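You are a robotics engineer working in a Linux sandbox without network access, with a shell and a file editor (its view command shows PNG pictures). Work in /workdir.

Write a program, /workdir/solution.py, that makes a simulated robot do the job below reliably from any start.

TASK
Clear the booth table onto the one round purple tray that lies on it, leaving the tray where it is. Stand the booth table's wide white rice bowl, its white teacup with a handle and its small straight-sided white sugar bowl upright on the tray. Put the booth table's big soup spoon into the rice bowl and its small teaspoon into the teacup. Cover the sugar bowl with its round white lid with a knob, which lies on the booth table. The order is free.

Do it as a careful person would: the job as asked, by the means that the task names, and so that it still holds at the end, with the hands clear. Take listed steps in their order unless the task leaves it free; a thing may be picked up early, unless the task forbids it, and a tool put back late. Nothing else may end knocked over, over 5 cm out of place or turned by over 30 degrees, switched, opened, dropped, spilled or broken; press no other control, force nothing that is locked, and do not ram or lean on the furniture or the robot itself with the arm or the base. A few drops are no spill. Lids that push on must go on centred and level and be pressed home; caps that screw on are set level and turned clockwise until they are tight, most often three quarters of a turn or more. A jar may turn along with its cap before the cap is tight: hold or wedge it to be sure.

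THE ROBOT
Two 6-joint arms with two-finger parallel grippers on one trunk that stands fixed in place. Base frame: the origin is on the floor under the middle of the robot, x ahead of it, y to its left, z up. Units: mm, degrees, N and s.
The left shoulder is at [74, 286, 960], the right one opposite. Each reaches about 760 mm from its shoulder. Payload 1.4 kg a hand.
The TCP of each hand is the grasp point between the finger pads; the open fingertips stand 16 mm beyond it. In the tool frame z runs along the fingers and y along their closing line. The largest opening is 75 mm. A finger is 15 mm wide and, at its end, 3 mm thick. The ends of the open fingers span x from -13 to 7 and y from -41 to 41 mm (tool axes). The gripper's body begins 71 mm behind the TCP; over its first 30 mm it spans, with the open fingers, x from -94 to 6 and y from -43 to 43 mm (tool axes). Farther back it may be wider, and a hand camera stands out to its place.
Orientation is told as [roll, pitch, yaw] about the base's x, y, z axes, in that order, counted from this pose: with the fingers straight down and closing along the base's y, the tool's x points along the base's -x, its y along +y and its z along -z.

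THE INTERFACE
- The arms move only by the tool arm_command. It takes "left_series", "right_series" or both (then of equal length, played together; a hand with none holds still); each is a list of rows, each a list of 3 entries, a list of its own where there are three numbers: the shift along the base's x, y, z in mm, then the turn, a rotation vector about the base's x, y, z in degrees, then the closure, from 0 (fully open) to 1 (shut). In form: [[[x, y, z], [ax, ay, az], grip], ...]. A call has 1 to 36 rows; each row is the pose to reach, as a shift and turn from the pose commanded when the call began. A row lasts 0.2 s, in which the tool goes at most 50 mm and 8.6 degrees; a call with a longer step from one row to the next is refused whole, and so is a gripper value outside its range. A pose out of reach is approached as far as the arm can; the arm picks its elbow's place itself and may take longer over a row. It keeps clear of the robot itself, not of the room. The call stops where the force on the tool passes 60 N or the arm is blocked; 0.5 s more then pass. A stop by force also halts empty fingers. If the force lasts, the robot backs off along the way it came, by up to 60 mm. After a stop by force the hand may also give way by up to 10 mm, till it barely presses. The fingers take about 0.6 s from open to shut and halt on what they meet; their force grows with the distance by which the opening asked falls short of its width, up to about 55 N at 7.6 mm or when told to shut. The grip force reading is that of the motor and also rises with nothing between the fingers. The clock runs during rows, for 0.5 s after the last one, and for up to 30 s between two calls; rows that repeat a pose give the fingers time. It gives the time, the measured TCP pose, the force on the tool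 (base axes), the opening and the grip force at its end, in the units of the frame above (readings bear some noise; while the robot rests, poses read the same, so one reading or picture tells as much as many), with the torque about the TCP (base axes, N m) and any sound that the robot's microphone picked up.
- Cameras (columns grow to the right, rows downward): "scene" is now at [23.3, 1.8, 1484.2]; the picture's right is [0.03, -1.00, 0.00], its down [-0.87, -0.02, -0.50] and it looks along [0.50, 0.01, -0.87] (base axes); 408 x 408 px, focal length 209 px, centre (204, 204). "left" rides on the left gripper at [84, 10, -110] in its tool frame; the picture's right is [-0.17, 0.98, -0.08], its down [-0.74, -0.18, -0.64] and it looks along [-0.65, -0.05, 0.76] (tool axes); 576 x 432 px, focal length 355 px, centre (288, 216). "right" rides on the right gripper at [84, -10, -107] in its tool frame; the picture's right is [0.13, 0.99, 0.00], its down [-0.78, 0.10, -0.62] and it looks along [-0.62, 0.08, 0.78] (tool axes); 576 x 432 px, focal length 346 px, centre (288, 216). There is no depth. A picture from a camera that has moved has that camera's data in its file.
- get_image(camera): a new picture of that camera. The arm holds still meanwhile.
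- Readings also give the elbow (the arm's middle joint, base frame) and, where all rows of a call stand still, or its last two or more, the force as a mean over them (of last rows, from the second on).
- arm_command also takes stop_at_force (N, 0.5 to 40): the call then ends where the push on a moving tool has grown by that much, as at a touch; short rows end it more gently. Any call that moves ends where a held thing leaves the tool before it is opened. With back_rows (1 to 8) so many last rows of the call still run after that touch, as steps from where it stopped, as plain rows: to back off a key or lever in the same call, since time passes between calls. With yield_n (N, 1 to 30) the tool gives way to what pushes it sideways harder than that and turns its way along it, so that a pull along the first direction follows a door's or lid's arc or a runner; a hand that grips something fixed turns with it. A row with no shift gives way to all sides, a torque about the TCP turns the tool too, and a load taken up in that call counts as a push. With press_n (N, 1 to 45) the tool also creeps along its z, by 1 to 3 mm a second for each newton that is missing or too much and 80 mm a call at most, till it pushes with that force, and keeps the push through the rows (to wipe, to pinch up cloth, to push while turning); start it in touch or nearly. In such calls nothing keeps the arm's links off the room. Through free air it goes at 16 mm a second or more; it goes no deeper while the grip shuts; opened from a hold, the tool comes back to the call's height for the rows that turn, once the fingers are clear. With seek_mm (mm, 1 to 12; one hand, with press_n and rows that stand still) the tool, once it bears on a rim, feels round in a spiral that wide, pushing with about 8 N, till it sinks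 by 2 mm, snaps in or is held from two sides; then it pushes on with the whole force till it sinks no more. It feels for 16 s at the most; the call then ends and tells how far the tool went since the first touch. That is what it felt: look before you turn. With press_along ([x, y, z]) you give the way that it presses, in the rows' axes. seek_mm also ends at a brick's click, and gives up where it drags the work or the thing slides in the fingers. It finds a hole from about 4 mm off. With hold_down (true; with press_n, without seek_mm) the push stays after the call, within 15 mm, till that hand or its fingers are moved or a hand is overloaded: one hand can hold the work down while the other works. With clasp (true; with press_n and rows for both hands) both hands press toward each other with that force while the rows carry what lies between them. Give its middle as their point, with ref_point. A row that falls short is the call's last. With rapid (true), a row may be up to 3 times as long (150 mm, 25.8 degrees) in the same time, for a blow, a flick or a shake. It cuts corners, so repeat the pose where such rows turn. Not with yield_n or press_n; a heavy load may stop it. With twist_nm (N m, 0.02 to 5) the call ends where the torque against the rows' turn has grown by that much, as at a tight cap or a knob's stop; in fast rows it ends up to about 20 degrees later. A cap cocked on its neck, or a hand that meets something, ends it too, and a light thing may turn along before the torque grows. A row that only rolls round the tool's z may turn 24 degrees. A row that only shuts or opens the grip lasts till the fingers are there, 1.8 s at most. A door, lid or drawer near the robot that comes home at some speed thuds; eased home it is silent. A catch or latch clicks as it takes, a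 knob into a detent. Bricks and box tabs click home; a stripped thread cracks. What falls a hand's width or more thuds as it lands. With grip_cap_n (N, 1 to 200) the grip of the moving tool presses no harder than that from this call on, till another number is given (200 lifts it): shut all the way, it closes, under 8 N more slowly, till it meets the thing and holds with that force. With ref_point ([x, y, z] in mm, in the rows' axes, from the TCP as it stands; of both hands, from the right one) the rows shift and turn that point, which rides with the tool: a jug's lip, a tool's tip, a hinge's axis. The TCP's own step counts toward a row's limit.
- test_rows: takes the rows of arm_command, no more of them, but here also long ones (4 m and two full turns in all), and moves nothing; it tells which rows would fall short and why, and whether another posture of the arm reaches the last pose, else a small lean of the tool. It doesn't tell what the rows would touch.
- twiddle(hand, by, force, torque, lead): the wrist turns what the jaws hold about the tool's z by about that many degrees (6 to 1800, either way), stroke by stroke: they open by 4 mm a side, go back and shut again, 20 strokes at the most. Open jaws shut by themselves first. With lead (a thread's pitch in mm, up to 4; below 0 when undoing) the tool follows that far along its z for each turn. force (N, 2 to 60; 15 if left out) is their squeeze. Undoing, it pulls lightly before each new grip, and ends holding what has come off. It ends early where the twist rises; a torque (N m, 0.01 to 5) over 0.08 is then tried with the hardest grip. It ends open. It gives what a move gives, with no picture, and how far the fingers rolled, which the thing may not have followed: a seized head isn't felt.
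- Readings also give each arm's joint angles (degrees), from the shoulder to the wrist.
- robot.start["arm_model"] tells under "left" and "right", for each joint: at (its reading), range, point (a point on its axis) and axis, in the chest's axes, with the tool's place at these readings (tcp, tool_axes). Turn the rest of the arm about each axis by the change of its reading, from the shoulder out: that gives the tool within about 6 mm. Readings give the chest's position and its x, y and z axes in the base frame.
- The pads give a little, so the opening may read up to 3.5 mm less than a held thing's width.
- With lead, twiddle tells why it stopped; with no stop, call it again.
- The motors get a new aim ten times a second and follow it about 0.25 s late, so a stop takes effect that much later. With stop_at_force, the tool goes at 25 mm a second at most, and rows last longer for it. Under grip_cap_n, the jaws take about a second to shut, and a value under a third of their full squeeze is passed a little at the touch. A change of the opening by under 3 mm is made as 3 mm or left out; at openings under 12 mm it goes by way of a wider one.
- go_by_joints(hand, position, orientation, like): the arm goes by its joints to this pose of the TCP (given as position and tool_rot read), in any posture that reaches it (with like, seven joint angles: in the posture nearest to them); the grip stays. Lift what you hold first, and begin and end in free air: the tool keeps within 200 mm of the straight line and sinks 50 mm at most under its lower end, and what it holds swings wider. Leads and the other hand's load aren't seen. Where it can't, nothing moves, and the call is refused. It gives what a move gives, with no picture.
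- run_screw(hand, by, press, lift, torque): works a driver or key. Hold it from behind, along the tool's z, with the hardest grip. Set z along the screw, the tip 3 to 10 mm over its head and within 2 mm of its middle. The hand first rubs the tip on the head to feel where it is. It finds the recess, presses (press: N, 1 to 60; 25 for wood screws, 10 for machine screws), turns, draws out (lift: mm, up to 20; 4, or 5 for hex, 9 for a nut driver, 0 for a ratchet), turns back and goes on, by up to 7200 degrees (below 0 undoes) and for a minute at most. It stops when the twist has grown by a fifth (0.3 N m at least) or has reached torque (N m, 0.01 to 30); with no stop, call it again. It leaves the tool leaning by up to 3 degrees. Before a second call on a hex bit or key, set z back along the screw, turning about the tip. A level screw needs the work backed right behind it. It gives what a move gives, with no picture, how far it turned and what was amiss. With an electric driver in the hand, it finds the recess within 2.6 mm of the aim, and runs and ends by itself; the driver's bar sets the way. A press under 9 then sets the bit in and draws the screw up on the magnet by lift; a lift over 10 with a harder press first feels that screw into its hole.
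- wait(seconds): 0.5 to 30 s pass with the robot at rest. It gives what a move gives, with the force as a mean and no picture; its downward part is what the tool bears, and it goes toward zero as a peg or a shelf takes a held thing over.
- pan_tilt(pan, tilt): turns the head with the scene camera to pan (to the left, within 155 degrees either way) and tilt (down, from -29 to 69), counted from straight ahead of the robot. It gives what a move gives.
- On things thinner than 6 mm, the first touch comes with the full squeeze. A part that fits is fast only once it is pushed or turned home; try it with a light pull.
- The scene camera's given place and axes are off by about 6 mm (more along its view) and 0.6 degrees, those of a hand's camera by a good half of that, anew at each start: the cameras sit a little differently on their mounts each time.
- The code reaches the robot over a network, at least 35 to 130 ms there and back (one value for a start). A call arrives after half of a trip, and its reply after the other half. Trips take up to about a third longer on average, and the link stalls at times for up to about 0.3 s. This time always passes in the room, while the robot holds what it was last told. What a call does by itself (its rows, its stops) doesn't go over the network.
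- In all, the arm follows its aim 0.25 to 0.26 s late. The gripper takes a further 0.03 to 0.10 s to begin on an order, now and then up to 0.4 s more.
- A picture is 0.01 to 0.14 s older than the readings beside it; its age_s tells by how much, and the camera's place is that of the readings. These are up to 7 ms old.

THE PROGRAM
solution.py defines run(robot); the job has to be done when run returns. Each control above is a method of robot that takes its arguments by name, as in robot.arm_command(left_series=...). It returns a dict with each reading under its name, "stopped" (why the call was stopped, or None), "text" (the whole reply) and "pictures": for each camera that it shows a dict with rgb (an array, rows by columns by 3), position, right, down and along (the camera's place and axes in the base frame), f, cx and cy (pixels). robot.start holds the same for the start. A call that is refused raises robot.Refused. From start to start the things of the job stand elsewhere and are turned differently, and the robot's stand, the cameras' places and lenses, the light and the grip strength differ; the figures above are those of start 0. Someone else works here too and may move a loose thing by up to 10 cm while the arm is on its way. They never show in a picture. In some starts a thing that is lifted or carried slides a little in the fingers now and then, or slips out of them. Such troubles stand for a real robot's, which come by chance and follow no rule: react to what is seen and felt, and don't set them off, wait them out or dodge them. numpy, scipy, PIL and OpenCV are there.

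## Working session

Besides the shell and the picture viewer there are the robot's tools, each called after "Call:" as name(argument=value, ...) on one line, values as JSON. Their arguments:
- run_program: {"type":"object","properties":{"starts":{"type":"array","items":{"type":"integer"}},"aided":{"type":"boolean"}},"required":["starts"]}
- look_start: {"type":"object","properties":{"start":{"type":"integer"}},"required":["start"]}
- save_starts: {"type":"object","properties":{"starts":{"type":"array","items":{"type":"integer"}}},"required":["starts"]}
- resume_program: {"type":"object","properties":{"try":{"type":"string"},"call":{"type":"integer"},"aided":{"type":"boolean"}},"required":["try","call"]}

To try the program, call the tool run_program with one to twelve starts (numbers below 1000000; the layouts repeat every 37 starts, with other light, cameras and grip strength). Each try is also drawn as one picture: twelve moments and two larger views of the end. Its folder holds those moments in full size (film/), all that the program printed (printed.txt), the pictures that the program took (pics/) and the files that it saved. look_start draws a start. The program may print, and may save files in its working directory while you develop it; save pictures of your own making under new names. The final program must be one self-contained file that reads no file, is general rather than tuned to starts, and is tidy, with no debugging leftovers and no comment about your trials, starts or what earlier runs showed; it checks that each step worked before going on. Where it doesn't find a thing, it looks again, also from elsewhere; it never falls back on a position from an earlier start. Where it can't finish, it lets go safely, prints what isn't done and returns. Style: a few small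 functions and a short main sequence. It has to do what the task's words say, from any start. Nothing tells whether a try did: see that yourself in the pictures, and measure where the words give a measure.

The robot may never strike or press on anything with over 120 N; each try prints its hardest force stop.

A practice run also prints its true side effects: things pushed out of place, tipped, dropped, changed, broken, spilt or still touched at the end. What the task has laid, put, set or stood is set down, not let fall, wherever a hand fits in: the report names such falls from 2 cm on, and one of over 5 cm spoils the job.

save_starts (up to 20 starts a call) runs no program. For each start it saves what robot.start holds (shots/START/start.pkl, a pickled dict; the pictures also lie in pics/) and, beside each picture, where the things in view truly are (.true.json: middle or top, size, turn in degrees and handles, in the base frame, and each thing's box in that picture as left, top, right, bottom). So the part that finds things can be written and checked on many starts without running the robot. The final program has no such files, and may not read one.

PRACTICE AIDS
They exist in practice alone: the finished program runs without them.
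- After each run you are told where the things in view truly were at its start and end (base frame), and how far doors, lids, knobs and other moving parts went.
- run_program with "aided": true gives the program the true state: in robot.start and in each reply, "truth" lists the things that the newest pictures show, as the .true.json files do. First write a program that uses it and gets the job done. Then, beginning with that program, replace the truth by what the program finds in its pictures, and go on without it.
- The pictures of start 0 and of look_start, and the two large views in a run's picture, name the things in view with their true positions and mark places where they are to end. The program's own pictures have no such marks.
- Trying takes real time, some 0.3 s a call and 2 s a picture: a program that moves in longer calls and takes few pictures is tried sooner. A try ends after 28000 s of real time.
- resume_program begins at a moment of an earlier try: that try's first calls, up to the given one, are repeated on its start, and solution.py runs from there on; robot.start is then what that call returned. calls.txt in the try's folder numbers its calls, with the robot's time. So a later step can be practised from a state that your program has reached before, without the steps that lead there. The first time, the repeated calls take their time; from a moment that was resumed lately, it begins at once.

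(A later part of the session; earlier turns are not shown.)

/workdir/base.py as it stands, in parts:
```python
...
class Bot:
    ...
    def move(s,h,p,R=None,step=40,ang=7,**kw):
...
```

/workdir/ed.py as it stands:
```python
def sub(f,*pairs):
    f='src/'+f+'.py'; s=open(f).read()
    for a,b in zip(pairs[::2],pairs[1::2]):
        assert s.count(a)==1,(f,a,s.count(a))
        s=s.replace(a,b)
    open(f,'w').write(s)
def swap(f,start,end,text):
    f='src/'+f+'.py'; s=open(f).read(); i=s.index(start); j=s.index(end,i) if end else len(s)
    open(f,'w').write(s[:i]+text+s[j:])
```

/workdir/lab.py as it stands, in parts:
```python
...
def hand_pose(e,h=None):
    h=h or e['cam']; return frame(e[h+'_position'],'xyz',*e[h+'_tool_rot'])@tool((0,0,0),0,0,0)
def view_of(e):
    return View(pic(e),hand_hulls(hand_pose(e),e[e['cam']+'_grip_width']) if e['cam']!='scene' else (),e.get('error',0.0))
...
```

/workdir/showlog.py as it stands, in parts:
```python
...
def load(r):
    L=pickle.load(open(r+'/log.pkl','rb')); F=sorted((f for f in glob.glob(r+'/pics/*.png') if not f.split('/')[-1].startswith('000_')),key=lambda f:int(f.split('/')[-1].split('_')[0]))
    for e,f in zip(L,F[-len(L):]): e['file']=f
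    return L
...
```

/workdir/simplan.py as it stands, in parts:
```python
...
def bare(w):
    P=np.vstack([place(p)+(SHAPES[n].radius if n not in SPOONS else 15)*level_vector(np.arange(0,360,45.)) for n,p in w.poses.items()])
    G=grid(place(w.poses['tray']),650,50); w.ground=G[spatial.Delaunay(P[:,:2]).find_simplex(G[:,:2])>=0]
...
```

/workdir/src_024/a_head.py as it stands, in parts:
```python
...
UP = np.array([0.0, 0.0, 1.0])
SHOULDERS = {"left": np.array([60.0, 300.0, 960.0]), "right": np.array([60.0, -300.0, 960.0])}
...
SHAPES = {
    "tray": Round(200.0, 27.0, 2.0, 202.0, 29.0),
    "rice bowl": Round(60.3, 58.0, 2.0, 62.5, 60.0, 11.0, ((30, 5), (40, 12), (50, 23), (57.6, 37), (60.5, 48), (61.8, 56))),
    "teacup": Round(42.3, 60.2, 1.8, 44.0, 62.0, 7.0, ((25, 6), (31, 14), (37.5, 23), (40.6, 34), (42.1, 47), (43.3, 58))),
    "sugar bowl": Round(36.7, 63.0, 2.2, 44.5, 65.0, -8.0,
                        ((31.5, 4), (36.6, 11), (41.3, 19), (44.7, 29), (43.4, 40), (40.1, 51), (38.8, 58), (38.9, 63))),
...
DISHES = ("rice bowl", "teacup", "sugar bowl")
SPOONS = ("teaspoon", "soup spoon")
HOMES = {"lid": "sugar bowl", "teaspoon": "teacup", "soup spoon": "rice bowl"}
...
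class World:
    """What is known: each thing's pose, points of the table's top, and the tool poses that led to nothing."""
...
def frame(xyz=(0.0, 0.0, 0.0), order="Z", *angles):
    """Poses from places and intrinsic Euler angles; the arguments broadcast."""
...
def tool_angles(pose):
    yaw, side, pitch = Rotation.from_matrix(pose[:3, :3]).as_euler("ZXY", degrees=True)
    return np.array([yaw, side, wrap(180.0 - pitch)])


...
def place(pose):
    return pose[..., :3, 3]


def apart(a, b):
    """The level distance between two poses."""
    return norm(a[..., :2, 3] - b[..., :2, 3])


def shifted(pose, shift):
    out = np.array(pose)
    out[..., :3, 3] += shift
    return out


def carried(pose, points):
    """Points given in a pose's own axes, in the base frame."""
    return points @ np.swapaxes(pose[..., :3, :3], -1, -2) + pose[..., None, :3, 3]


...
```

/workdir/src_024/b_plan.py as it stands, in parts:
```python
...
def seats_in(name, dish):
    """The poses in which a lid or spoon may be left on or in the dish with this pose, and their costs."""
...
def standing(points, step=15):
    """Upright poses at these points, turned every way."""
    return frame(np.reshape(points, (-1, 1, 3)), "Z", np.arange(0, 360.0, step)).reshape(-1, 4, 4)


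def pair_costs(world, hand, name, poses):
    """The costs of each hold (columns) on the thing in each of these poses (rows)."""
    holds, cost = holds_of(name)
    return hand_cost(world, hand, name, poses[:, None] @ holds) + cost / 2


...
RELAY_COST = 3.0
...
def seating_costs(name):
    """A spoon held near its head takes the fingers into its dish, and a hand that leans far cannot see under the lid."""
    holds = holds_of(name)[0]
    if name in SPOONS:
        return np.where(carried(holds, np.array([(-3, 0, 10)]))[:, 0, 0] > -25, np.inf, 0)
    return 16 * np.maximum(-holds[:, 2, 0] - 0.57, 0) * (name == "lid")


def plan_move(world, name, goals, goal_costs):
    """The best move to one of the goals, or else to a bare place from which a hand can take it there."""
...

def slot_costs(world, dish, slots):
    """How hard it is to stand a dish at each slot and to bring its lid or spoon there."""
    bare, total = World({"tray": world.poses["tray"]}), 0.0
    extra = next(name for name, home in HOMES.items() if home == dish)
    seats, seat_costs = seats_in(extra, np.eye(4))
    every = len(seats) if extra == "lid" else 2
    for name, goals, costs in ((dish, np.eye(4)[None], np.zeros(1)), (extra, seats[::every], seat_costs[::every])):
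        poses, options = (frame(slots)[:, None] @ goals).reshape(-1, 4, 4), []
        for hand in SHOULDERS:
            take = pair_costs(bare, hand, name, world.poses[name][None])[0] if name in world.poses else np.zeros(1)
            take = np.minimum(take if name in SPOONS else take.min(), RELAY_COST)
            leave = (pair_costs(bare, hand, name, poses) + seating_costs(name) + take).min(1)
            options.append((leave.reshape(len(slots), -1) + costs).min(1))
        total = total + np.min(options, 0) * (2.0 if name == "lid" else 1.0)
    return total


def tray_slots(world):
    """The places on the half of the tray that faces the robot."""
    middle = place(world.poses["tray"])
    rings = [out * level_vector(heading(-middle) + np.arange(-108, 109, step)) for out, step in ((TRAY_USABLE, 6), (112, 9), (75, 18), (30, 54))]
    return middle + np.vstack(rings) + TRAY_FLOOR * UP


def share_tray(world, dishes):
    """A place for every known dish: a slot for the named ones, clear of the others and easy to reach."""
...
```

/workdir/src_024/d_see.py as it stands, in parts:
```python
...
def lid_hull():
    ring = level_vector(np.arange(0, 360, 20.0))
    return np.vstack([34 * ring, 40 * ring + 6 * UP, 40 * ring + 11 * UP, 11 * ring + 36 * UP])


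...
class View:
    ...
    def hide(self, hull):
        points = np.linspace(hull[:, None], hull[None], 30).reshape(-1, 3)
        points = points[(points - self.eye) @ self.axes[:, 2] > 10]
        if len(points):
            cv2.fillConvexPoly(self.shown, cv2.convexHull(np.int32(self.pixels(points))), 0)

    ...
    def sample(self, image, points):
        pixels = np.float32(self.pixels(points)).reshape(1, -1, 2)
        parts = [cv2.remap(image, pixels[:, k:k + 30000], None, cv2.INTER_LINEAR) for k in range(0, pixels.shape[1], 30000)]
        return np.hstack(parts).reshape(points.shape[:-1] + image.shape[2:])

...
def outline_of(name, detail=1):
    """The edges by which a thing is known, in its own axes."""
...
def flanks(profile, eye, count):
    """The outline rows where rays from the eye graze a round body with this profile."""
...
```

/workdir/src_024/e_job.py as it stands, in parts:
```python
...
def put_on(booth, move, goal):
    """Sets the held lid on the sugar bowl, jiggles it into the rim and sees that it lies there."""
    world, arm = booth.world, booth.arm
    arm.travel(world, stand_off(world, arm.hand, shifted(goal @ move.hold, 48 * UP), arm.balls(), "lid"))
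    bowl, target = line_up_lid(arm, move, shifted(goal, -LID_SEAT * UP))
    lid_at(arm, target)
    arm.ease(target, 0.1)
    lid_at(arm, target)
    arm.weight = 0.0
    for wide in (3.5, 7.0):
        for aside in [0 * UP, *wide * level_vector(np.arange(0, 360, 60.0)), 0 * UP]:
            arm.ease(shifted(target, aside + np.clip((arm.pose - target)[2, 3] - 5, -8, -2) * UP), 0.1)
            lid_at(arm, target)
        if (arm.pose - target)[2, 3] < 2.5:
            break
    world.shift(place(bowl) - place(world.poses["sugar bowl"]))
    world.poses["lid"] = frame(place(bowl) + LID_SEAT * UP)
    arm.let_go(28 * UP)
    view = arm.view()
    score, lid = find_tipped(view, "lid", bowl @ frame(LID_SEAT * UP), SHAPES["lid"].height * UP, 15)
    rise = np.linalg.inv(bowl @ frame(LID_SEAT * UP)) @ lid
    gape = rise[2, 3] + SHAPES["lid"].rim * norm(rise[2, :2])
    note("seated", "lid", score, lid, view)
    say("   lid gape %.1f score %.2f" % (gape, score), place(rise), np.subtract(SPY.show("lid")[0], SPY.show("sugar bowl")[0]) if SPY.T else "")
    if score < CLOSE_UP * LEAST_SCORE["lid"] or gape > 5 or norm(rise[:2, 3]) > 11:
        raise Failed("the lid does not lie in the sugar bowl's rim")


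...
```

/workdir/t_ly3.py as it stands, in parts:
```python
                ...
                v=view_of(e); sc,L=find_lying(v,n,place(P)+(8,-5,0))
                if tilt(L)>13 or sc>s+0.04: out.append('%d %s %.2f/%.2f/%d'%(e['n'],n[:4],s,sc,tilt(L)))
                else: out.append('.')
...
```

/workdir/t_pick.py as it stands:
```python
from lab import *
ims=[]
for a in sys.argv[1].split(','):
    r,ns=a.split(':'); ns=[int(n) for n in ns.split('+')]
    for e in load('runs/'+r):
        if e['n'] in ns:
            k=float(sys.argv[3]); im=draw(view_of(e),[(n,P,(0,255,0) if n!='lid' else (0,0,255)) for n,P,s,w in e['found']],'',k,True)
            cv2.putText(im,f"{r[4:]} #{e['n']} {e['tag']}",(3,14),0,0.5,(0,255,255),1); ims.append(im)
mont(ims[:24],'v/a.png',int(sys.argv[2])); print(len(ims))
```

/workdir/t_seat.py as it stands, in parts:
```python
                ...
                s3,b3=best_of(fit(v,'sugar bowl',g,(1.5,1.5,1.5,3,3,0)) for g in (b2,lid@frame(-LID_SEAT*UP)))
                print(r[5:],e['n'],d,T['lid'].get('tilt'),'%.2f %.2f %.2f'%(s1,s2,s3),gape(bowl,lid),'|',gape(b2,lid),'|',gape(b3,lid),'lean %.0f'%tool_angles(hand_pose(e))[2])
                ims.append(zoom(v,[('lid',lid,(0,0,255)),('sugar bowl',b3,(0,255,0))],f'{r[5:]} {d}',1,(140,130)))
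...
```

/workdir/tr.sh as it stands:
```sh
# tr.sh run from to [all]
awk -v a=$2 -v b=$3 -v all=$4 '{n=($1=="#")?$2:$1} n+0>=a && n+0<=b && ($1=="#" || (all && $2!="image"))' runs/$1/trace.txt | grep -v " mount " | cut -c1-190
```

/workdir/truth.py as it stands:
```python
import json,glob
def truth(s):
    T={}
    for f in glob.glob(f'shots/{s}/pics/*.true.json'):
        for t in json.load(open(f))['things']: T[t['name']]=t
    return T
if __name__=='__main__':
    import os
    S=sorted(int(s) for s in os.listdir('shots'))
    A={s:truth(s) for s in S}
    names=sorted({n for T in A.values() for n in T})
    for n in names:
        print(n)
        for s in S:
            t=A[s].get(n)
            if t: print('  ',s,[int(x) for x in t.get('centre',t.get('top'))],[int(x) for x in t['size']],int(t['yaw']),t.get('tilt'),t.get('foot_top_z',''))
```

```bash
cd /workdir && bash tr.sh 025_start114 100 121 1; echo; bash tr.sh 025_start114 142 162; echo;  bash tr.sh 025_start114 184 230; echo; bash tr.sh 025_start119 100 121; python3 t_pick.py 025_start114:116+117+118+119+158+159+160+161,025_start119:116+117+118+119 2 1.3
```

```text
100 236.3 l 20 [-554.7  491.7  124.4] [121.5, 676.3, 1078.3] [0.2, -29.4, 80.8] F [2.0, 6.6, 4.7] w 75.0 0.0 
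101 242.2 r 26 [ 372.9  381.5 -140.9] [591.4, -253.5, 932.9] [-10.6, 29.0, 114.3] F [6.2, 2.7, -0.4] w 75.0 0.1 
#   102 observe lid 0.75 [ 640.1 -256.   787.8] yaw 0 tilt [2.  2.2] ([636.0, -262.0, 778.0], 48.0, 0, [760.0, 796.0])
# 102 MOVE lid right 4.9  [15.  0. 50.] [15.  0. 50.]
103 247.1 r 17 [-27.8 142.9  -0.5] [564.4, -111.0, 934.4] [0.1, -29.5, 15.0] F [-1.3, -1.8, -0.7] w 75.0 0.1 
#   104 observe sugar bowl 0.75 [668.9 -67.2 806.8] yaw -0 tilt [ 3.4 -2.7] ([665.0, -79.0, 796.0], -134.0, 0, [764.0, 829.0])
105 250.0 r 6 [ -27.6 -174.5  -16.5] [537.5, -283.7, 917.8] [-0.3, -19.6, 14.6] F [7.2, 0.8, 1.5] w 75.0 0.0 
#   106 observe lid 0.76 [ 639.6 -258.3  789.8] yaw -0 tilt [ 1.9 -1.7] ([636.0, -262.0, 778.0], 48.0, 0, [760.0, 796.0])
107 252.9 r 6 [ 40.5   8.8 -72. ] [577.6, -275.4, 851.6] [-0.5, -49.8, 15.3] F [2.7, 0.8, 1.0] w 48.0 0.1 
#   108 observe lid 0.70 [ 634.5 -262.1  790.4] yaw -0 tilt [ 1.9 -2.1] ([636.0, -262.0, 778.0], 48.0, 0, [760.0, 796.0])
109 255.5 r 6 [ 53.   13.  -19.3] [630.7, -264.6, 835.4] [-0.4, -50.3, 15.3] F [-10.8, 0.2, 2.5] w 48.0 0.1 
#   110 observe lid 0.71 [ 637.3 -260.   787.6] yaw -0 tilt [ 1.6 -1.1] ([636.0, -262.0, 778.0], 48.0, 0, [760.0, 796.0])
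111 257.5 r 3 [ 5.3  2.3 -6.9] [634.9, -261.5, 830.3] [-0.7, -50.6, 15.2] F [-2.9, -0.9, 1.2] w 48.0 0.1 
112 258.7 r 3 [-6.1 -2.6 -6. ] [632.2, -262.0, 826.0] [0.1, -49.9, 14.9] F [-3.5, 0.5, 1.0] w 48.0 0.1 
113 260.2 r 5 [  1.4   1.  -22.8] [632.9, -262.3, 803.4] [0.1, -50.1, 14.9] F [-0.6, 0.4, 1.4] w 48.0 0.0 
114 261.8 r 3 [0. 0. 0.] [633.2, -261.8, 803.1] [0.1, -50.4, 15.0] F [-0.3, 0.3, 1.8] w 18.4 53.6 
#   114 gripped 18.4 lid 0.00 [ 637.9 -260.5  788.1] yaw 0 tilt [ 0.2 -0.4] ([636.0, -260.0, 779.0], 49.0, 0, [760.0, 797.0])
115 264.0 r 8 [ 9.6  0.2 47.2] [633.4, -262.0, 825.2] [-0.1, -50.4, 15.1] F [-1.9, 0.2, -2.8] w 18.8 53.8 
116 266.7 r 10 [-34.8 175.8  74.2] [602.1, -88.2, 898.8] [-0.4, -48.4, 15.5] F [-0.1, -1.1, -2.5] w 18.8 54.4 
#   117 held lid 0.61 [603.6 -87.5 882.7] yaw 0 tilt [-0.6  2.5] ([605.0, -92.0, 873.0], 50.0, 3, [853.0, 893.0])
#   117 observe sugar bowl 0.41 [697.6 -66.4 794.2] yaw -0 tilt [ 0.8 -0.3] ([665.0, -79.0, 796.0], -134.0, 0, [764.0, 829.0])
118 272.2 r 14 [ 92.9  16.5 -40.8] [696.2, -68.5, 878.8] [0.7, -52.0, 14.4] F [-9.8, -3.5, -1.0] w 18.8 54.3 
#   119 held lid 0.60 [698.1 -67.4 863.1] yaw 0 tilt [ 0.9 -0.7] ([697.0, -71.0, 851.0], 49.0, 2, [832.0, 871.0])
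#   119 observe sugar bowl 0.17 [704.4 -69.6 798.2] yaw -0 tilt [ 1.1 -0.4] ([665.0, -79.0, 796.0], -134.0, 0, [764.0, 829.0])
# 119 Trouble: the sugar bowl is not where it should be
120 277.9 r 13 [ -64.5 -192.4  -36.1] [632.7, -261.7, 843.1] [-0.4, -49.9, 15.0] F [3.5, -0.4, 1.3] w 18.8 54.5 
#   121 held lid 0.65 [ 634.7 -261.4  827.1] yaw -0 tilt [-0.   0.9] ([635.0, -261.0, 818.0], 49.0, 1, [799.0, 837.0])

#   143 observe sugar bowl 0.72 [669.5 -67.7 807.3] yaw -0 tilt [ 3.4 -2.4] ([665.0, -79.0, 796.0], -134.0, 0, [764.0, 829.0])
#   145 observe lid 0.73 [ 649.2 -258.5  790.4] yaw 0 tilt [ 1.9 -1.6] ([646.0, -258.0, 778.0], 50.0, 0, [760.0, 796.0])
#   147 observe lid 0.69 [ 644.3 -261.4  790.6] yaw 0 tilt [ 1.8 -2. ] ([646.0, -258.0, 778.0], 50.0, 0, [760.0, 796.0])
#   149 observe lid 0.69 [ 646.2 -257.2  787.5] yaw 0 tilt [ 1.2 -1.1] ([646.0, -258.0, 778.0], 50.0, 0, [760.0, 796.0])
#   154 gripped 18.2 lid 0.00 [ 646.8 -257.3  788.2] yaw 0 tilt [ 0.  -0.3] ([644.0, -257.0, 778.0], 47.0, 0, [760.0, 797.0])
#   157 held lid 0.60 [ 609.2 -103.9  884. ] yaw 0 tilt [-0.4  1.8] ([610.0, -108.0, 874.0], 46.0, 2, [854.0, 893.0])
#   157 observe sugar bowl 0.43 [687.5 -61.8 799.7] yaw -0 tilt [ 2.4 -1.2] ([665.0, -79.0, 796.0], -134.0, 0, [764.0, 829.0])
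#   161 held lid 0.53 [684.7 -65.3 867.3] yaw 0 tilt [ 3.1 -1.2] ([686.0, -68.0, 856.0], 46.0, 2, [836.0, 876.0])
#   161 observe sugar bowl 0.28 [689.9 -64.  798.4] yaw -0 tilt [ 3.4 -0.5] ([665.0, -79.0, 796.0], -134.0, 0, [764.0, 829.0])
# 161 Trouble: the sugar bowl is not where it should be

#   184 observe lid 0.73 [ 652.7 -247.6  787.8] yaw 0 tilt [ 2.4 -1.6] ([651.0, -256.0, 778.0], 47.0, 0, [760.0, 796.0])
#   186 observe lid 0.72 [ 652.3 -249.3  787.1] yaw 0 tilt [ 2.2 -2.6] ([651.0, -256.0, 778.0], 47.0, 0, [760.0, 796.0])
#   188 observe lid 0.70 [ 654.8 -255.1  783.4] yaw 0 tilt [ 2.2 -1.8] ([651.0, -256.0, 778.0], 47.0, 0, [760.0, 796.0])
#   192 gripped 18.4 lid 0.00 [ 659.7 -255.8  786.1] yaw 0 tilt [ 0.1 -1.2] ([656.0, -254.0, 779.0], 46.0, 2, [759.0, 799.0])
#   195 held lid 0.66 [ 611.9 -246.4  814.6] yaw 0 tilt [0.5 2.9] ([610.0, -249.0, 808.0], 46.0, 4, [786.0, 829.0])
#   204 down lid 0.00 [ 622.9 -245.7  786.3] yaw -0 tilt [-0.4 -2.5] ([619.0, -247.0, 780.0], 46.0, 3, [759.0, 800.0])
# 210    head error [ 5.1 11.3  7.7]
#   210 survey sugar bowl 0.67 [675.3 -74.1 802.4] yaw 0 tilt [0. 0.] ([665.0, -79.0, 796.0], -134.0, 0, [764.0, 829.0])
#   210 survey teacup 0.74 [636.1  50.8 800.9] yaw 0 tilt [0. 0.] ([637.0, 50.0, 795.0], 33.0, 0, [764.0, 826.0])
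#   210 survey rice bowl 0.64 [763.6 143.3 799.9] yaw 0 tilt [0. 0.] ([749.0, 134.0, 794.0], 43.0, 0, [764.0, 824.0])
#   212 observe lid 0.75 [ 624.3 -239.4  789. ] yaw 0 tilt [0.7 3. ] ([621.0, -246.0, 778.0], 46.0, 0, [760.0, 796.0])
# 212 MOVE lid right 5.2  [-0.  0. 45.] [15.  0. 45.]
#   214 observe sugar bowl 0.81 [670.4 -67.7 808.4] yaw -0 tilt [ 3.  -2.9] ([665.0, -79.0, 796.0], -134.0, 0, [764.0, 829.0])
#   216 observe lid 0.74 [ 625.7 -241.3  788.1] yaw -0 tilt [ 2.1 -2.6] ([621.0, -246.0, 778.0], 46.0, 0, [760.0, 796.0])
#   218 observe lid 0.70 [ 622.7 -241.   788.7] yaw -0 tilt [ 2.1 -0.6] ([621.0, -246.0, 778.0], 46.0, 0, [760.0, 796.0])
#   220 observe lid 0.70 [ 623.4 -245.6  785.3] yaw -0 tilt [ 2.3 -1. ] ([621.0, -246.0, 778.0], 46.0, 0, [760.0, 796.0])
#   223 gripped 18.6 lid 0.00 [ 626.2 -245.7  787.2] yaw -0 tilt [-0.1 -0.8] ([621.0, -246.0, 779.0], 48.0, 1, [760.0, 797.0])
#   226 held lid 0.68 [606.3 -86.2 906.4] yaw 15 tilt [0.7 1.6] ([607.0, -91.0, 898.0], 62.0, 1, [879.0, 917.0])
#   226 observe sugar bowl 0.66 [667.4 -68.1 807.2] yaw 15 tilt [ 3.5 -2.8] ([665.0, -79.0, 796.0], -134.0, 0, [764.0, 829.0])
#   229 held lid 0.67 [663.5 -74.4 871.2] yaw 15 tilt [ 3.9 -3.1] ([664.0, -76.0, 861.0], 63.0, 4, [839.0, 883.0])
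#   229 observe sugar bowl 0.62 [667.3 -73.7 806.5] yaw 15 tilt [ 3.3 -2.8] ([665.0, -79.0, 796.0], -134.0, 0, [764.0, 829.0])

#   102 observe lid 0.73 [ 617.2 -224.7  763.3] yaw -0 tilt [-0.5  5.3] ([620.0, -225.0, 761.0], 50.0, 0, [743.0, 779.0])
# 102 MOVE lid right 2.2  [30.  0. 40.] [30.  0. 40.]
#   104 observe sugar bowl 0.73 [606.8  -7.1 778.8] yaw 15 tilt [3.2 1.2] ([610.0, -10.0, 779.0], -61.0, 0, [747.0, 812.0])
#   106 observe lid 0.76 [ 615.5 -225.7  760.1] yaw 0 tilt [2.1 0.4] ([620.0, -225.0, 761.0], 50.0, 0, [743.0, 779.0])
#   108 observe lid 0.68 [ 615.5 -226.7  761.5] yaw 0 tilt [2.2 1.2] ([620.0, -225.0, 761.0], 50.0, 0, [743.0, 779.0])
#   110 observe lid 0.70 [ 619.9 -223.9  759.8] yaw 0 tilt [1.9 2.3] ([620.0, -225.0, 761.0], 50.0, 0, [743.0, 779.0])
#   113 gripped 18.7 lid 0.00 [ 623.4 -222.1  762.2] yaw 0 tilt [ 0.6 -0.8] ([620.0, -222.0, 762.0], 51.0, 1, [743.0, 781.0])
#   116 held lid 0.61 [549.5 -42.4 864.6] yaw 0 tilt [-1.4  5. ] ([548.0, -41.0, 865.0], 51.0, 3, [845.0, 885.0])
#   116 observe sugar bowl 0.40 [621.   -6.8 761.7] yaw 0 tilt [-1.1 -2.9] ([610.0, -10.0, 779.0], -61.0, 0, [747.0, 812.0])
#   119 held lid 0.67 [616.6  -4.4 830.8] yaw 0 tilt [-1.  -3.1] ([615.0, -3.0, 832.0], 51.0, 7, [807.0, 856.0])
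#   119 observe sugar bowl 0.26 [629.8  -6.  759.3] yaw 0 tilt [-1.3 -2.9] ([610.0, -7.0, 779.0], -62.0, 0, [747.0, 812.0])
# 119 Trouble: the sugar bowl is not where it should be
#   121 held lid 0.69 [ 617.7 -225.2  800.9] yaw -0 tilt [-0.8  4. ] ([618.0, -223.0, 801.0], 50.0, 2, [781.0, 821.0])
5
```

View /workdir/v/a.png

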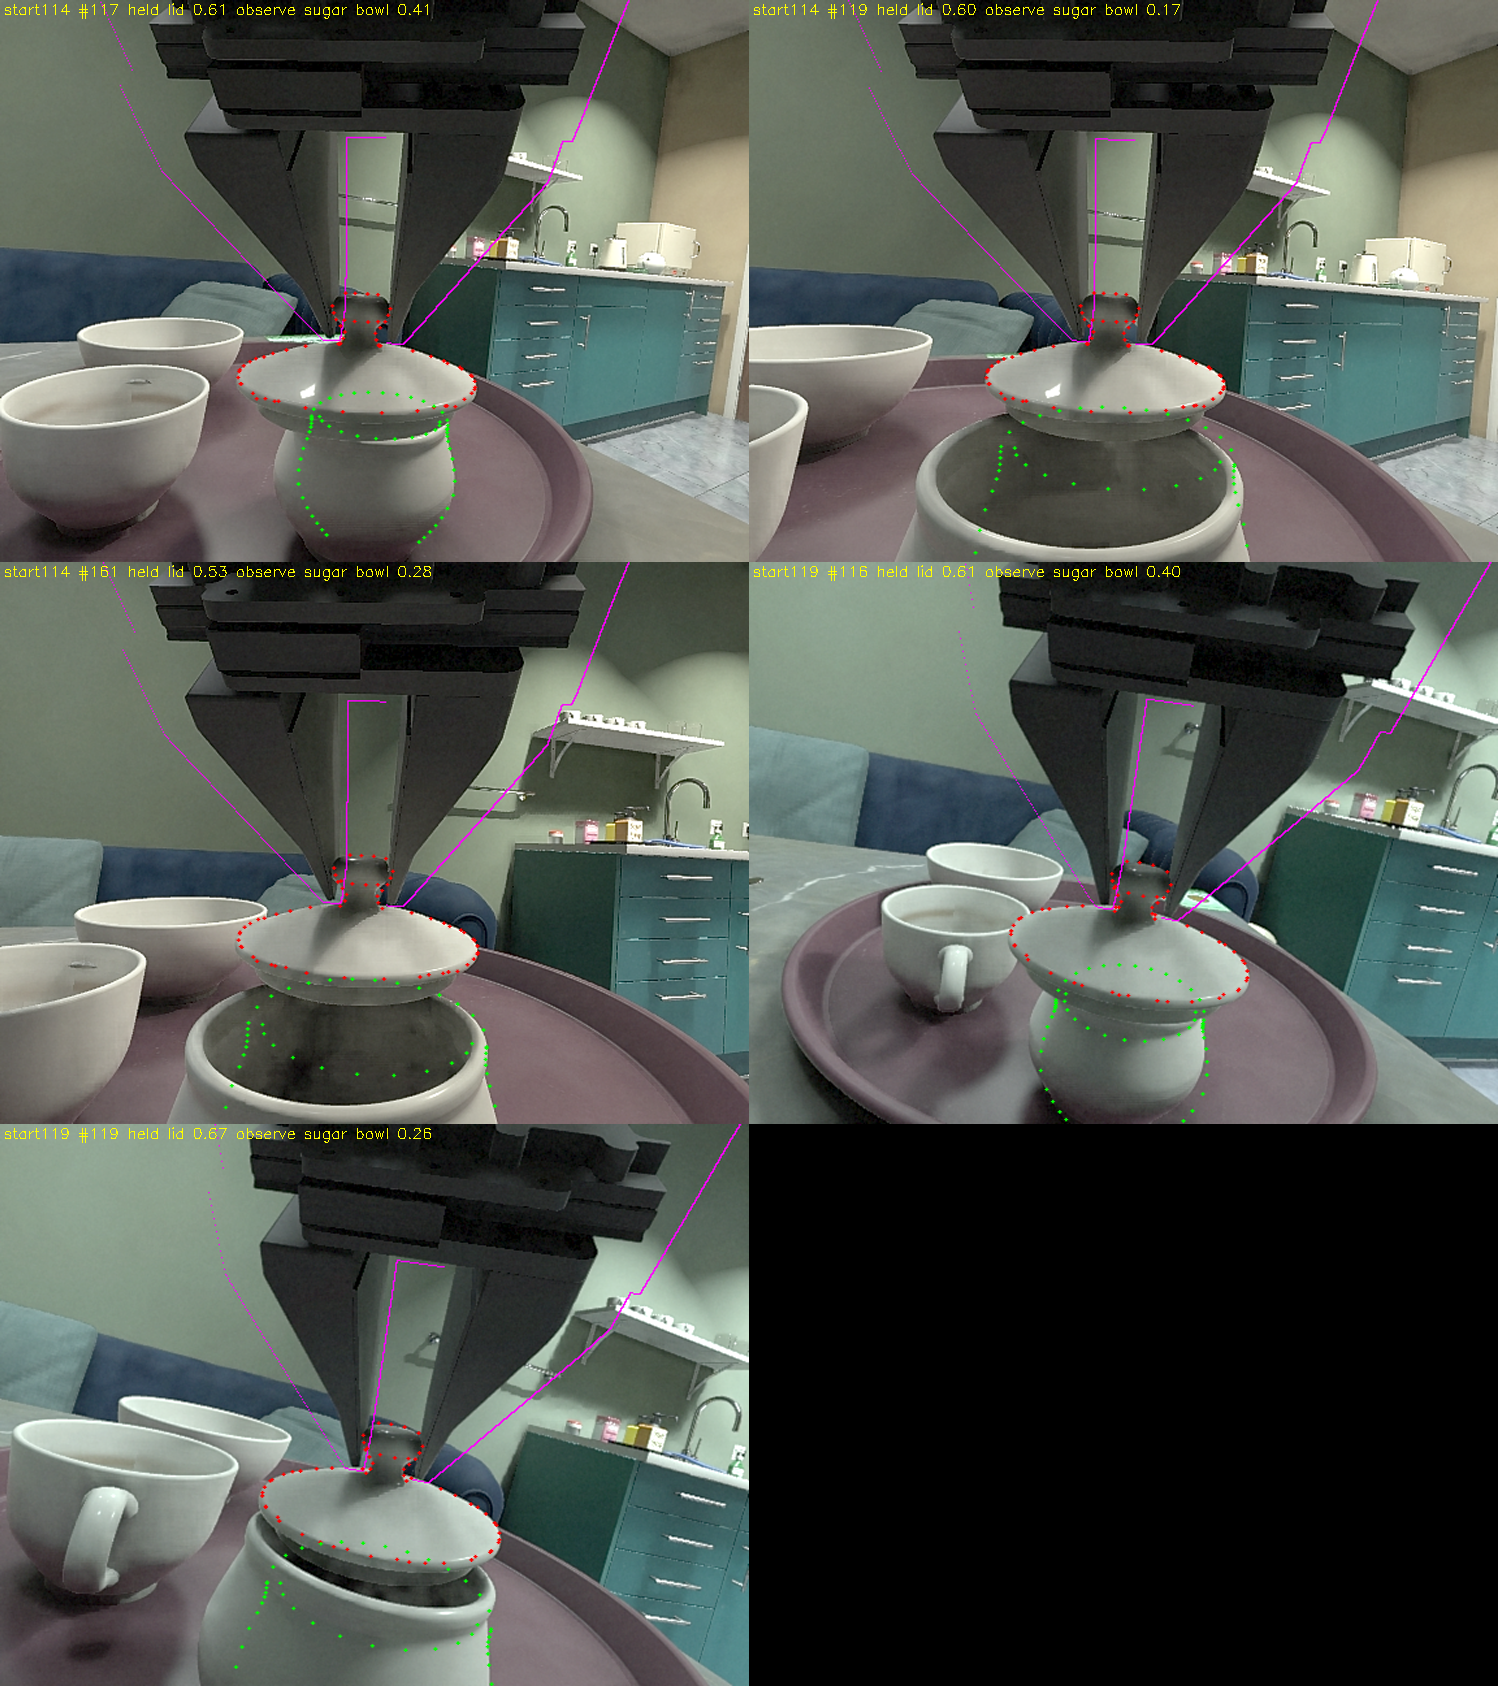

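```bash
cd /workdir && cat > t_hide.py <<'EOF'
from lab import *
for r in sorted(glob.glob('runs/02[1235]_*')):
    if not os.path.exists(r+'/log.pkl'): continue
    first=True
    for e in load(r):
        F={(n,w):(P,s) for n,P,s,w in e['found']}
        if ('lid','held') in F and ('sugar bowl','observe') in F:
            if first:
                v=view_of(e); L=F['lid','held'][0]; T=e['T']
                B=frame(place(L)+np.subtract(T['sugar bowl']['centre'],T['lid']['centre'])+(18-32.5)*UP)
                v.hide(carried(L,lid_hull())); o=[]
                for up in (0,15,30):
                    b=shifted(B,-up*UP); rim=carried(b,outline_of('sugar bowl',3)[:,:3]); fl=carried(b,flanks(np.array(SHAPES['sugar bowl'].profile),v.eye-place(b),30)[:,:3])
                    o.append('%.2f/%.2f'%(v.sample(v.shown,rim).mean(),v.sample(v.shown,fl).mean()))
                print(r[5:],e['n'],'lean %.0f'%tool_angles(hand_pose(e))[2],'h %.0f d %.0f'%(L[2,3]-B[2,3]-58,apart(L,B)),'score %.2f'%F['sugar bowl','observe'][1],*o,end=' ')
            else: print('second %.2f'%F['sugar bowl','observe'][1])
            first=not first
EOF
python3 t_hide.py
cat > t_mem.py <<'EOF'
from simplan import *
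import tracemalloc,pickle
s,poses,b,m=pickle.load(open('cases.pkl','rb'))[0]
w=World(poses); bare(w); tracemalloc.start()
for nm,f in (('share',lambda:share_tray(w,list(DISHES))),('dish',lambda:plan_move(w,'teacup',standing((900,0,760)),0.)),('spoon',lambda:plan_move(w,'teaspoon',*seats_in('teaspoon',frame((750,-200,760)))))):
    tracemalloc.reset_peak(); t=time.time(); f(); print(nm,tracemalloc.get_traced_memory()[1]/1e6,'MB',time.time()-t)
EOF
python3 t_mem.py
```

```text
021_start15 144 lean 24 h 62 d 55 score 0.36 0.00/0.51 0.36/0.53 0.48/1.00 second 0.54
021_start15 188 lean 29 h 66 d 49 score 0.69 0.47/1.00 0.60/0.85 0.74/0.78 second 0.55
021_start19 120 lean 43 h 44 d 62 score 0.57 0.47/1.00 0.70/1.00 1.00/0.77 second 0.70
021_start20 105 lean 10 h 80 d 48 score 0.28 0.00/0.15 0.16/0.16 0.33/0.26 second 0.56
021_start20 141 lean 16 h 22 d 4 score 0.53 0.36/0.71 0.47/1.00 0.56/1.00 021_start38 109 lean 34 h 56 d 58 score 0.39 0.24/0.69 0.45/0.65 0.58/0.71 second 0.59
021_start47 106 lean 40 h 66 d 58 score 0.66 0.71/0.72 1.00/0.60 1.00/0.57 second 0.61
021_start9 142 lean 39 h 50 d 55 score 0.63 0.49/0.62 0.65/0.53 0.65/0.42 second 0.59
022_start21 108 lean 44 h 46 d 63 score 0.53 0.36/0.90 0.58/0.87 0.78/0.67 second 0.68
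022_start24 175 lean 38 h 48 d 65 score 0.59 0.37/0.88 0.58/1.00 0.78/1.00 second 0.68
022_start26 113 lean 20 h 82 d 47 score 0.57 0.43/0.87 0.54/1.00 0.64/1.00 second 0.54
022_start43 128 lean 30 h 76 d 50 score 0.66 0.52/0.99 0.64/0.85 0.78/0.80 second 0.54
022_start44 102 lean 29 h 64 d 60 score 0.35 0.13/0.50 0.38/0.76 0.50/0.96 second 0.48
022_start50 114 lean 35 h 64 d 63 score 0.69 0.48/1.00 0.64/0.86 0.82/0.72 second 0.64
023_start10 121 lean 28 h 62 d 57 score 0.39 0.30/0.61 0.47/1.00 0.61/1.00 second 0.67
023_start16 109 lean 49 h 40 d 59 score 0.59 0.66/1.00 1.00/1.00 1.00/0.79 second 0.64
023_start22 103 lean 33 h 52 d 65 score 0.55 0.30/0.73 0.52/1.00 0.68/0.77 second 0.64
023_start61 109 lean 39 h 46 d 63 score 0.43 0.25/0.78 0.51/1.00 0.68/0.87 second 0.68
023_start62 109 lean 44 h 50 d 65 score 0.69 0.54/0.98 0.78/0.73 1.00/0.61 second 0.64
025_start112 110 lean 33 h 56 d 60 score 0.36 0.23/0.64 0.46/0.80 0.60/0.70 second 0.54
025_start113 114 lean 38 h 44 d 63 score 0.41 0.00/0.65 0.47/1.00 0.64/1.00 second 0.64
025_start114 117 lean 48 h 34 d 61 score 0.41 0.40/0.84 0.68/0.66 1.00/0.56 second 0.17
025_start114 157 lean 49 h 34 d 62 score 0.43 0.41/0.83 0.69/0.65 1.00/0.55 second 0.28
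025_start114 226 lean 45 h 58 d 59 score 0.66 0.68/0.62 1.00/0.55 0.79/0.42 second 0.62
025_start115 131 lean 40 h 60 d 58 score 0.68 0.61/0.85 0.83/0.65 1.00/0.60 second 0.58
025_start116 116 lean 34 h 60 d 63 score 0.48 0.36/0.83 0.54/0.79 0.67/0.70 second 0.61
025_start117 114 lean 25 h 80 d 52 score 0.54 0.39/0.64 0.50/1.00 0.60/1.00 second 0.65
025_start118 121 lean 24 h 72 d 52 score 0.52 0.39/0.76 0.51/1.00 0.61/0.96 second 0.54
025_start119 116 lean 38 h 42 d 69 score 0.40 0.16/0.64 0.51/0.72 0.70/0.60 second 0.26
025_start119 154 lean 38 h 42 d 69 score 0.38 0.24/0.72 0.54/0.74 0.74/0.62 second 0.53
025_start120 132 lean 34 h 60 d 55 score 0.65 0.52/0.64 0.68/0.58 0.76/0.54 second 0.66
025_start121 115 lean 35 h 66 d 55 score 0.67 0.56/1.00 0.72/1.00 1.00/1.00 second 0.64
025_start122 114 lean 38 h 44 d 70 score 0.40 0.22/0.70 0.51/1.00 0.70/0.90 second 0.52
025_start122 163 lean 38 h 54 d 56 score 0.63 0.47/0.98 0.65/0.82 0.86/0.65 second 0.59
share 619.559549 MB 8.349525213241577
dish 6.199384 MB 0.05743122100830078
spoon 53.460657 MB 0.4855163097381592
```

```bash
cd /workdir && cat > e29.py <<'EOF'
from ed import *
sub('e_job','shifted(goal @ move.hold, 48 * UP)','shifted(goal @ move.hold, 72 * UP)')
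swap('b_plan','def slot_costs','def tray_slots','''def slot_costs(world, dish, slots):
    """How hard it is to stand a dish at each slot and to bring its lid or spoon there."""
    bare, total = World({"tray": world.poses["tray"]}), 0.0
    extra = next(name for name, home in HOMES.items() if home == dish)
    seats, seat_costs = seats_in(extra, np.eye(4))
    every = len(seats) if extra == "lid" else 2
    for name, goals, costs in ((dish, np.eye(4)[None], 0.0), (extra, seats[::every], seat_costs[::every, None])):
        options = []
        for hand in SHOULDERS:
            take = pair_costs(bare, hand, name, world.poses[name][None])[0] if name in world.poses else np.zeros(1)
            given = costs + seating_costs(name) + np.minimum(take if name in SPOONS else take.min(), RELAY_COST)
            options.append([(given + pair_costs(bare, hand, name, shifted(goals, slot))).min() for slot in slots])
        total = total + np.min(options, 0) * (2.0 if name == "lid" else 1.0)
    return total


''')
EOF
python3 e29.py; python3 t_mem.py; bash tr.sh 025_start118 140 200; bash tr.sh 025_start114 245 330;  python3 t_pick.py 025_start118:175,025_start114:300 2 1.3
```

```text
share 12.619224 MB 9.548516988754272
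dish 6.323144 MB 0.05799126625061035
spoon 53.581439 MB 0.5361168384552002
# 142    head error [-2.4 14.1 29.6]
#   142 survey teacup 0.70 [ 689.5 -221.2  796.2] yaw 0 tilt [0. 0.] ([688.0, -212.0, 791.0], 84.0, 0, [760.0, 822.0])
#   142 survey rice bowl 0.60 [633.9  22.3 795.2] yaw 0 tilt [0. 0.] ([629.0, 15.0, 790.0], 53.0, 0, [760.0, 820.0])
#   144 observe teaspoon 0.60 [203.5  84.9 773.8] yaw 30 tilt [-0.2  0.3] ([214.0, 74.0, 763.0], 30.0, 0, [756.0, 770.0])
# 144 MOVE teaspoon left 6.4 RELAY [ 30.4   0.  -40. ] [-90.   0. -40.]
#   147 observe teaspoon 0.59 [208.4  77.9 761.9] yaw 29 tilt [ 0. -0.] ([214.0, 74.0, 763.0], 30.0, 0, [756.0, 770.0])
#   149 observe teaspoon 0.62 [209.4  74.6 758.5] yaw 29 tilt [ 0.4 -0.7] ([214.0, 74.0, 763.0], 30.0, 0, [756.0, 770.0])
# 155    touch [0.5 0.3 6.3]
#   156 gripped 5.2 teaspoon 0.00 [206.7  74.7 769.4] yaw 30 tilt [0.2 1.7] ([211.0, 74.0, 763.0], 31.0, 1, [756.0, 771.0])
#   164 down teaspoon 0.00 [286.3  87.4 778.3] yaw -90 tilt [0.8 0.2] ([283.0, 88.0, 765.0], -88.0, 2, [755.0, 775.0])
# 170    head error [-2.4 14.1 29.6]
#   170 survey teacup 0.72 [ 690.6 -221.5  794.9] yaw 0 tilt [0. 0.] ([688.0, -212.0, 791.0], 84.0, 0, [760.0, 822.0])
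#   170 survey rice bowl 0.61 [635.   22.4 793.9] yaw 0 tilt [0. 0.] ([629.0, 15.0, 790.0], 53.0, 0, [760.0, 820.0])
#   172 observe teaspoon 0.55 [277.6  92.2 756.7] yaw -89 tilt [0.3 0. ] ([282.0, 89.0, 763.0], -88.0, 0, [756.0, 770.0])
# 172 MOVE teaspoon right 0.2  [90.8  0.  10. ] [45.  0. 62.]
#   175 observe teaspoon 0.36 [265.  111.8 760.9] yaw -90 tilt [-2.1 -0. ] ([282.0, 89.0, 763.0], -88.0, 0, [756.0, 770.0])
# 175 Trouble: the teaspoon is not where it should be
# 181    head error [-2.4 14.1 29.6]
#   181 survey teacup 0.71 [ 691.3 -221.7  794.3] yaw 0 tilt [0. 0.] ([688.0, -212.0, 791.0], 84.0, 0, [760.0, 822.0])
#   181 survey rice bowl 0.61 [635.7  22.3 793.3] yaw 0 tilt [0. 0.] ([629.0, 15.0, 790.0], 53.0, 0, [760.0, 820.0])
#   183 observe teaspoon 0.59 [275.6 101.5 769.7] yaw -87 tilt [2.4 0.2] ([282.0, 89.0, 763.0], -88.0, 0, [756.0, 770.0])
# 183 MOVE teaspoon right 0.5  [92.8  0.  10. ] [30.  0. 62.]
#   185 observe teaspoon 0.38 [270.   96.1 777.4] yaw -89 tilt [0.3 0. ] ([282.0, 89.0, 763.0], -88.0, 0, [756.0, 770.0])
#   187 observe teaspoon 0.44 [268.7  84.5 782.5] yaw -93 tilt [ 0. -0.] ([282.0, 89.0, 763.0], -88.0, 0, [756.0, 770.0])
# 196    touch [-0.6  5.4 -7.4]
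#   197 gripped 6.4 teaspoon 0.00 [261.5  88.3 768.6] yaw -88 tilt [-0.2  1.8] ([267.0, 87.0, 764.0], -85.0, 29, [751.0, 777.0])
#   200 observe teacup 0.60 [ 691.8 -219.6  799.9] yaw 83 tilt [ 2.7 -2.3] ([688.0, -212.0, 791.0], 84.0, 0, [760.0, 822.0])
# 247    head error [ 2.9 12.7  7.9]
#   247 survey teacup 0.74 [634.6  52.5 800.3] yaw 0 tilt [0. 0.] ([637.0, 50.0, 795.0], 33.0, 0, [764.0, 826.0])
#   247 survey rice bowl 0.63 [762.2 144.9 799.3] yaw 0 tilt [0. 0.] ([749.0, 134.0, 794.0], 43.0, 0, [764.0, 824.0])
#   249 observe teaspoon 0.50 [503.7 324.  772.8] yaw 33 tilt [ 0.3 -0.4] ([260.0, 193.0, 767.0], 17.0, 0, [760.0, 774.0])
#   251 observe teaspoon 0.50 [504.2 334.  783.5] yaw 33 tilt [ 0.4 -0.6] ([260.0, 193.0, 767.0], 17.0, 0, [760.0, 774.0])
#   253 observe teaspoon 0.61 [250.6 194.8 769.5] yaw 18 tilt [-0.  0.] ([260.0, 193.0, 767.0], 17.0, 0, [760.0, 774.0])
# 253 MOVE teaspoon left 3.6 RELAY [ 18.2   0.  -14. ] [ 60.   0. -14.]
#   255 observe teaspoon 0.59 [250.5 196.  766.9] yaw 18 tilt [-0.1  0.2] ([260.0, 193.0, 767.0], 17.0, 0, [760.0, 774.0])
#   257 observe teaspoon 0.44 [261.6 196.4 757.8] yaw 18 tilt [-0.  0.] ([260.0, 193.0, 767.0], 17.0, 0, [760.0, 774.0])
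# 264    touch [-0.9 -0.1  2.2]
#   265 gripped 7.4 teaspoon 0.00 [255.4 200.  767.7] yaw 17 tilt [1.1 0.9] ([257.0, 200.0, 767.0], 17.0, 3, [759.0, 775.0])
#   277 down teaspoon 0.00 [296.6 207.7 765.9] yaw 60 tilt [-0.2 -0.3] ([298.0, 209.0, 767.0], 59.0, 1, [760.0, 775.0])
# 283    head error [ 2.9 12.7  7.9]
#   283 survey teacup 0.72 [629.9  51.9 805.5] yaw 0 tilt [0. 0.] ([637.0, 50.0, 795.0], 33.0, 0, [764.0, 826.0])
#   283 survey rice bowl 0.60 [756.3 144.  804.5] yaw 0 tilt [0. 0.] ([749.0, 134.0, 794.0], 43.0, 0, [764.0, 824.0])
#   285 observe teaspoon 0.52 [287.8 207.3 767. ] yaw 60 tilt [ 0.4 -0.2] ([297.0, 209.0, 767.0], 59.0, 0, [760.0, 774.0])
# 285 MOVE teaspoon left 0.2  [-120.1    0.    10. ] [-60.   0.  62.]
#   287 observe teaspoon 0.57 [294.1 217.3 765.4] yaw 60 tilt [ 0.8 -0.5] ([297.0, 209.0, 767.0], 59.0, 0, [760.0, 774.0])
#   289 observe teaspoon 0.50 [293.9 211.7 758.9] yaw 60 tilt [-1.1  0.6] ([297.0, 209.0, 767.0], 59.0, 0, [760.0, 774.0])
# 296    touch [0.5 0.7 1. ]
#   297 gripped 7.0 teaspoon 0.00 [287.1 221.6 765.3] yaw 61 tilt [1.3 2.2] ([286.0, 217.0, 767.0], 60.0, 2, [760.0, 775.0])
#   300 observe teacup 0.33 [635.4  73.9 833.6] yaw 33 tilt [-0.  -1.7] ([637.0, 50.0, 795.0], 33.0, 0, [764.0, 826.0])
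# 300 Trouble: the teacup is not where it should be
#   309 down teaspoon 0.00 [285.6 222.3 765.3] yaw 61 tilt [0.3 0.5] ([285.0, 218.0, 767.0], 60.0, 3, [759.0, 776.0])
# 318    head error [ 2.9 12.7  7.9]
#   318 survey teacup 0.74 [634.6  52.5 800.4] yaw 0 tilt [0. 0.] ([637.0, 50.0, 795.0], 33.0, 0, [764.0, 826.0])
#   318 survey rice bowl 0.63 [762.1 144.9 799.4] yaw 0 tilt [0. 0.] ([749.0, 134.0, 794.0], 43.0, 0, [764.0, 824.0])
#   320 observe teaspoon 0.55 [276.8 215.3 765.9] yaw 61 tilt [ 0.4 -0.2] ([285.0, 217.0, 767.0], 60.0, 0, [760.0, 774.0])
# 320 MOVE teaspoon left 1.1  [-119.4    0.    10. ] [-60.   0.  62.]
#   322 observe teaspoon 0.60 [282.3 226.  764.1] yaw 61 tilt [ 0.3 -0.2] ([285.0, 217.0, 767.0], 60.0, 0, [760.0, 774.0])
#   324 observe teaspoon 0.52 [283.  221.  760.8] yaw 61 tilt [-0.7  0.4] ([285.0, 217.0, 767.0], 60.0, 0, [760.0, 774.0])
2
```

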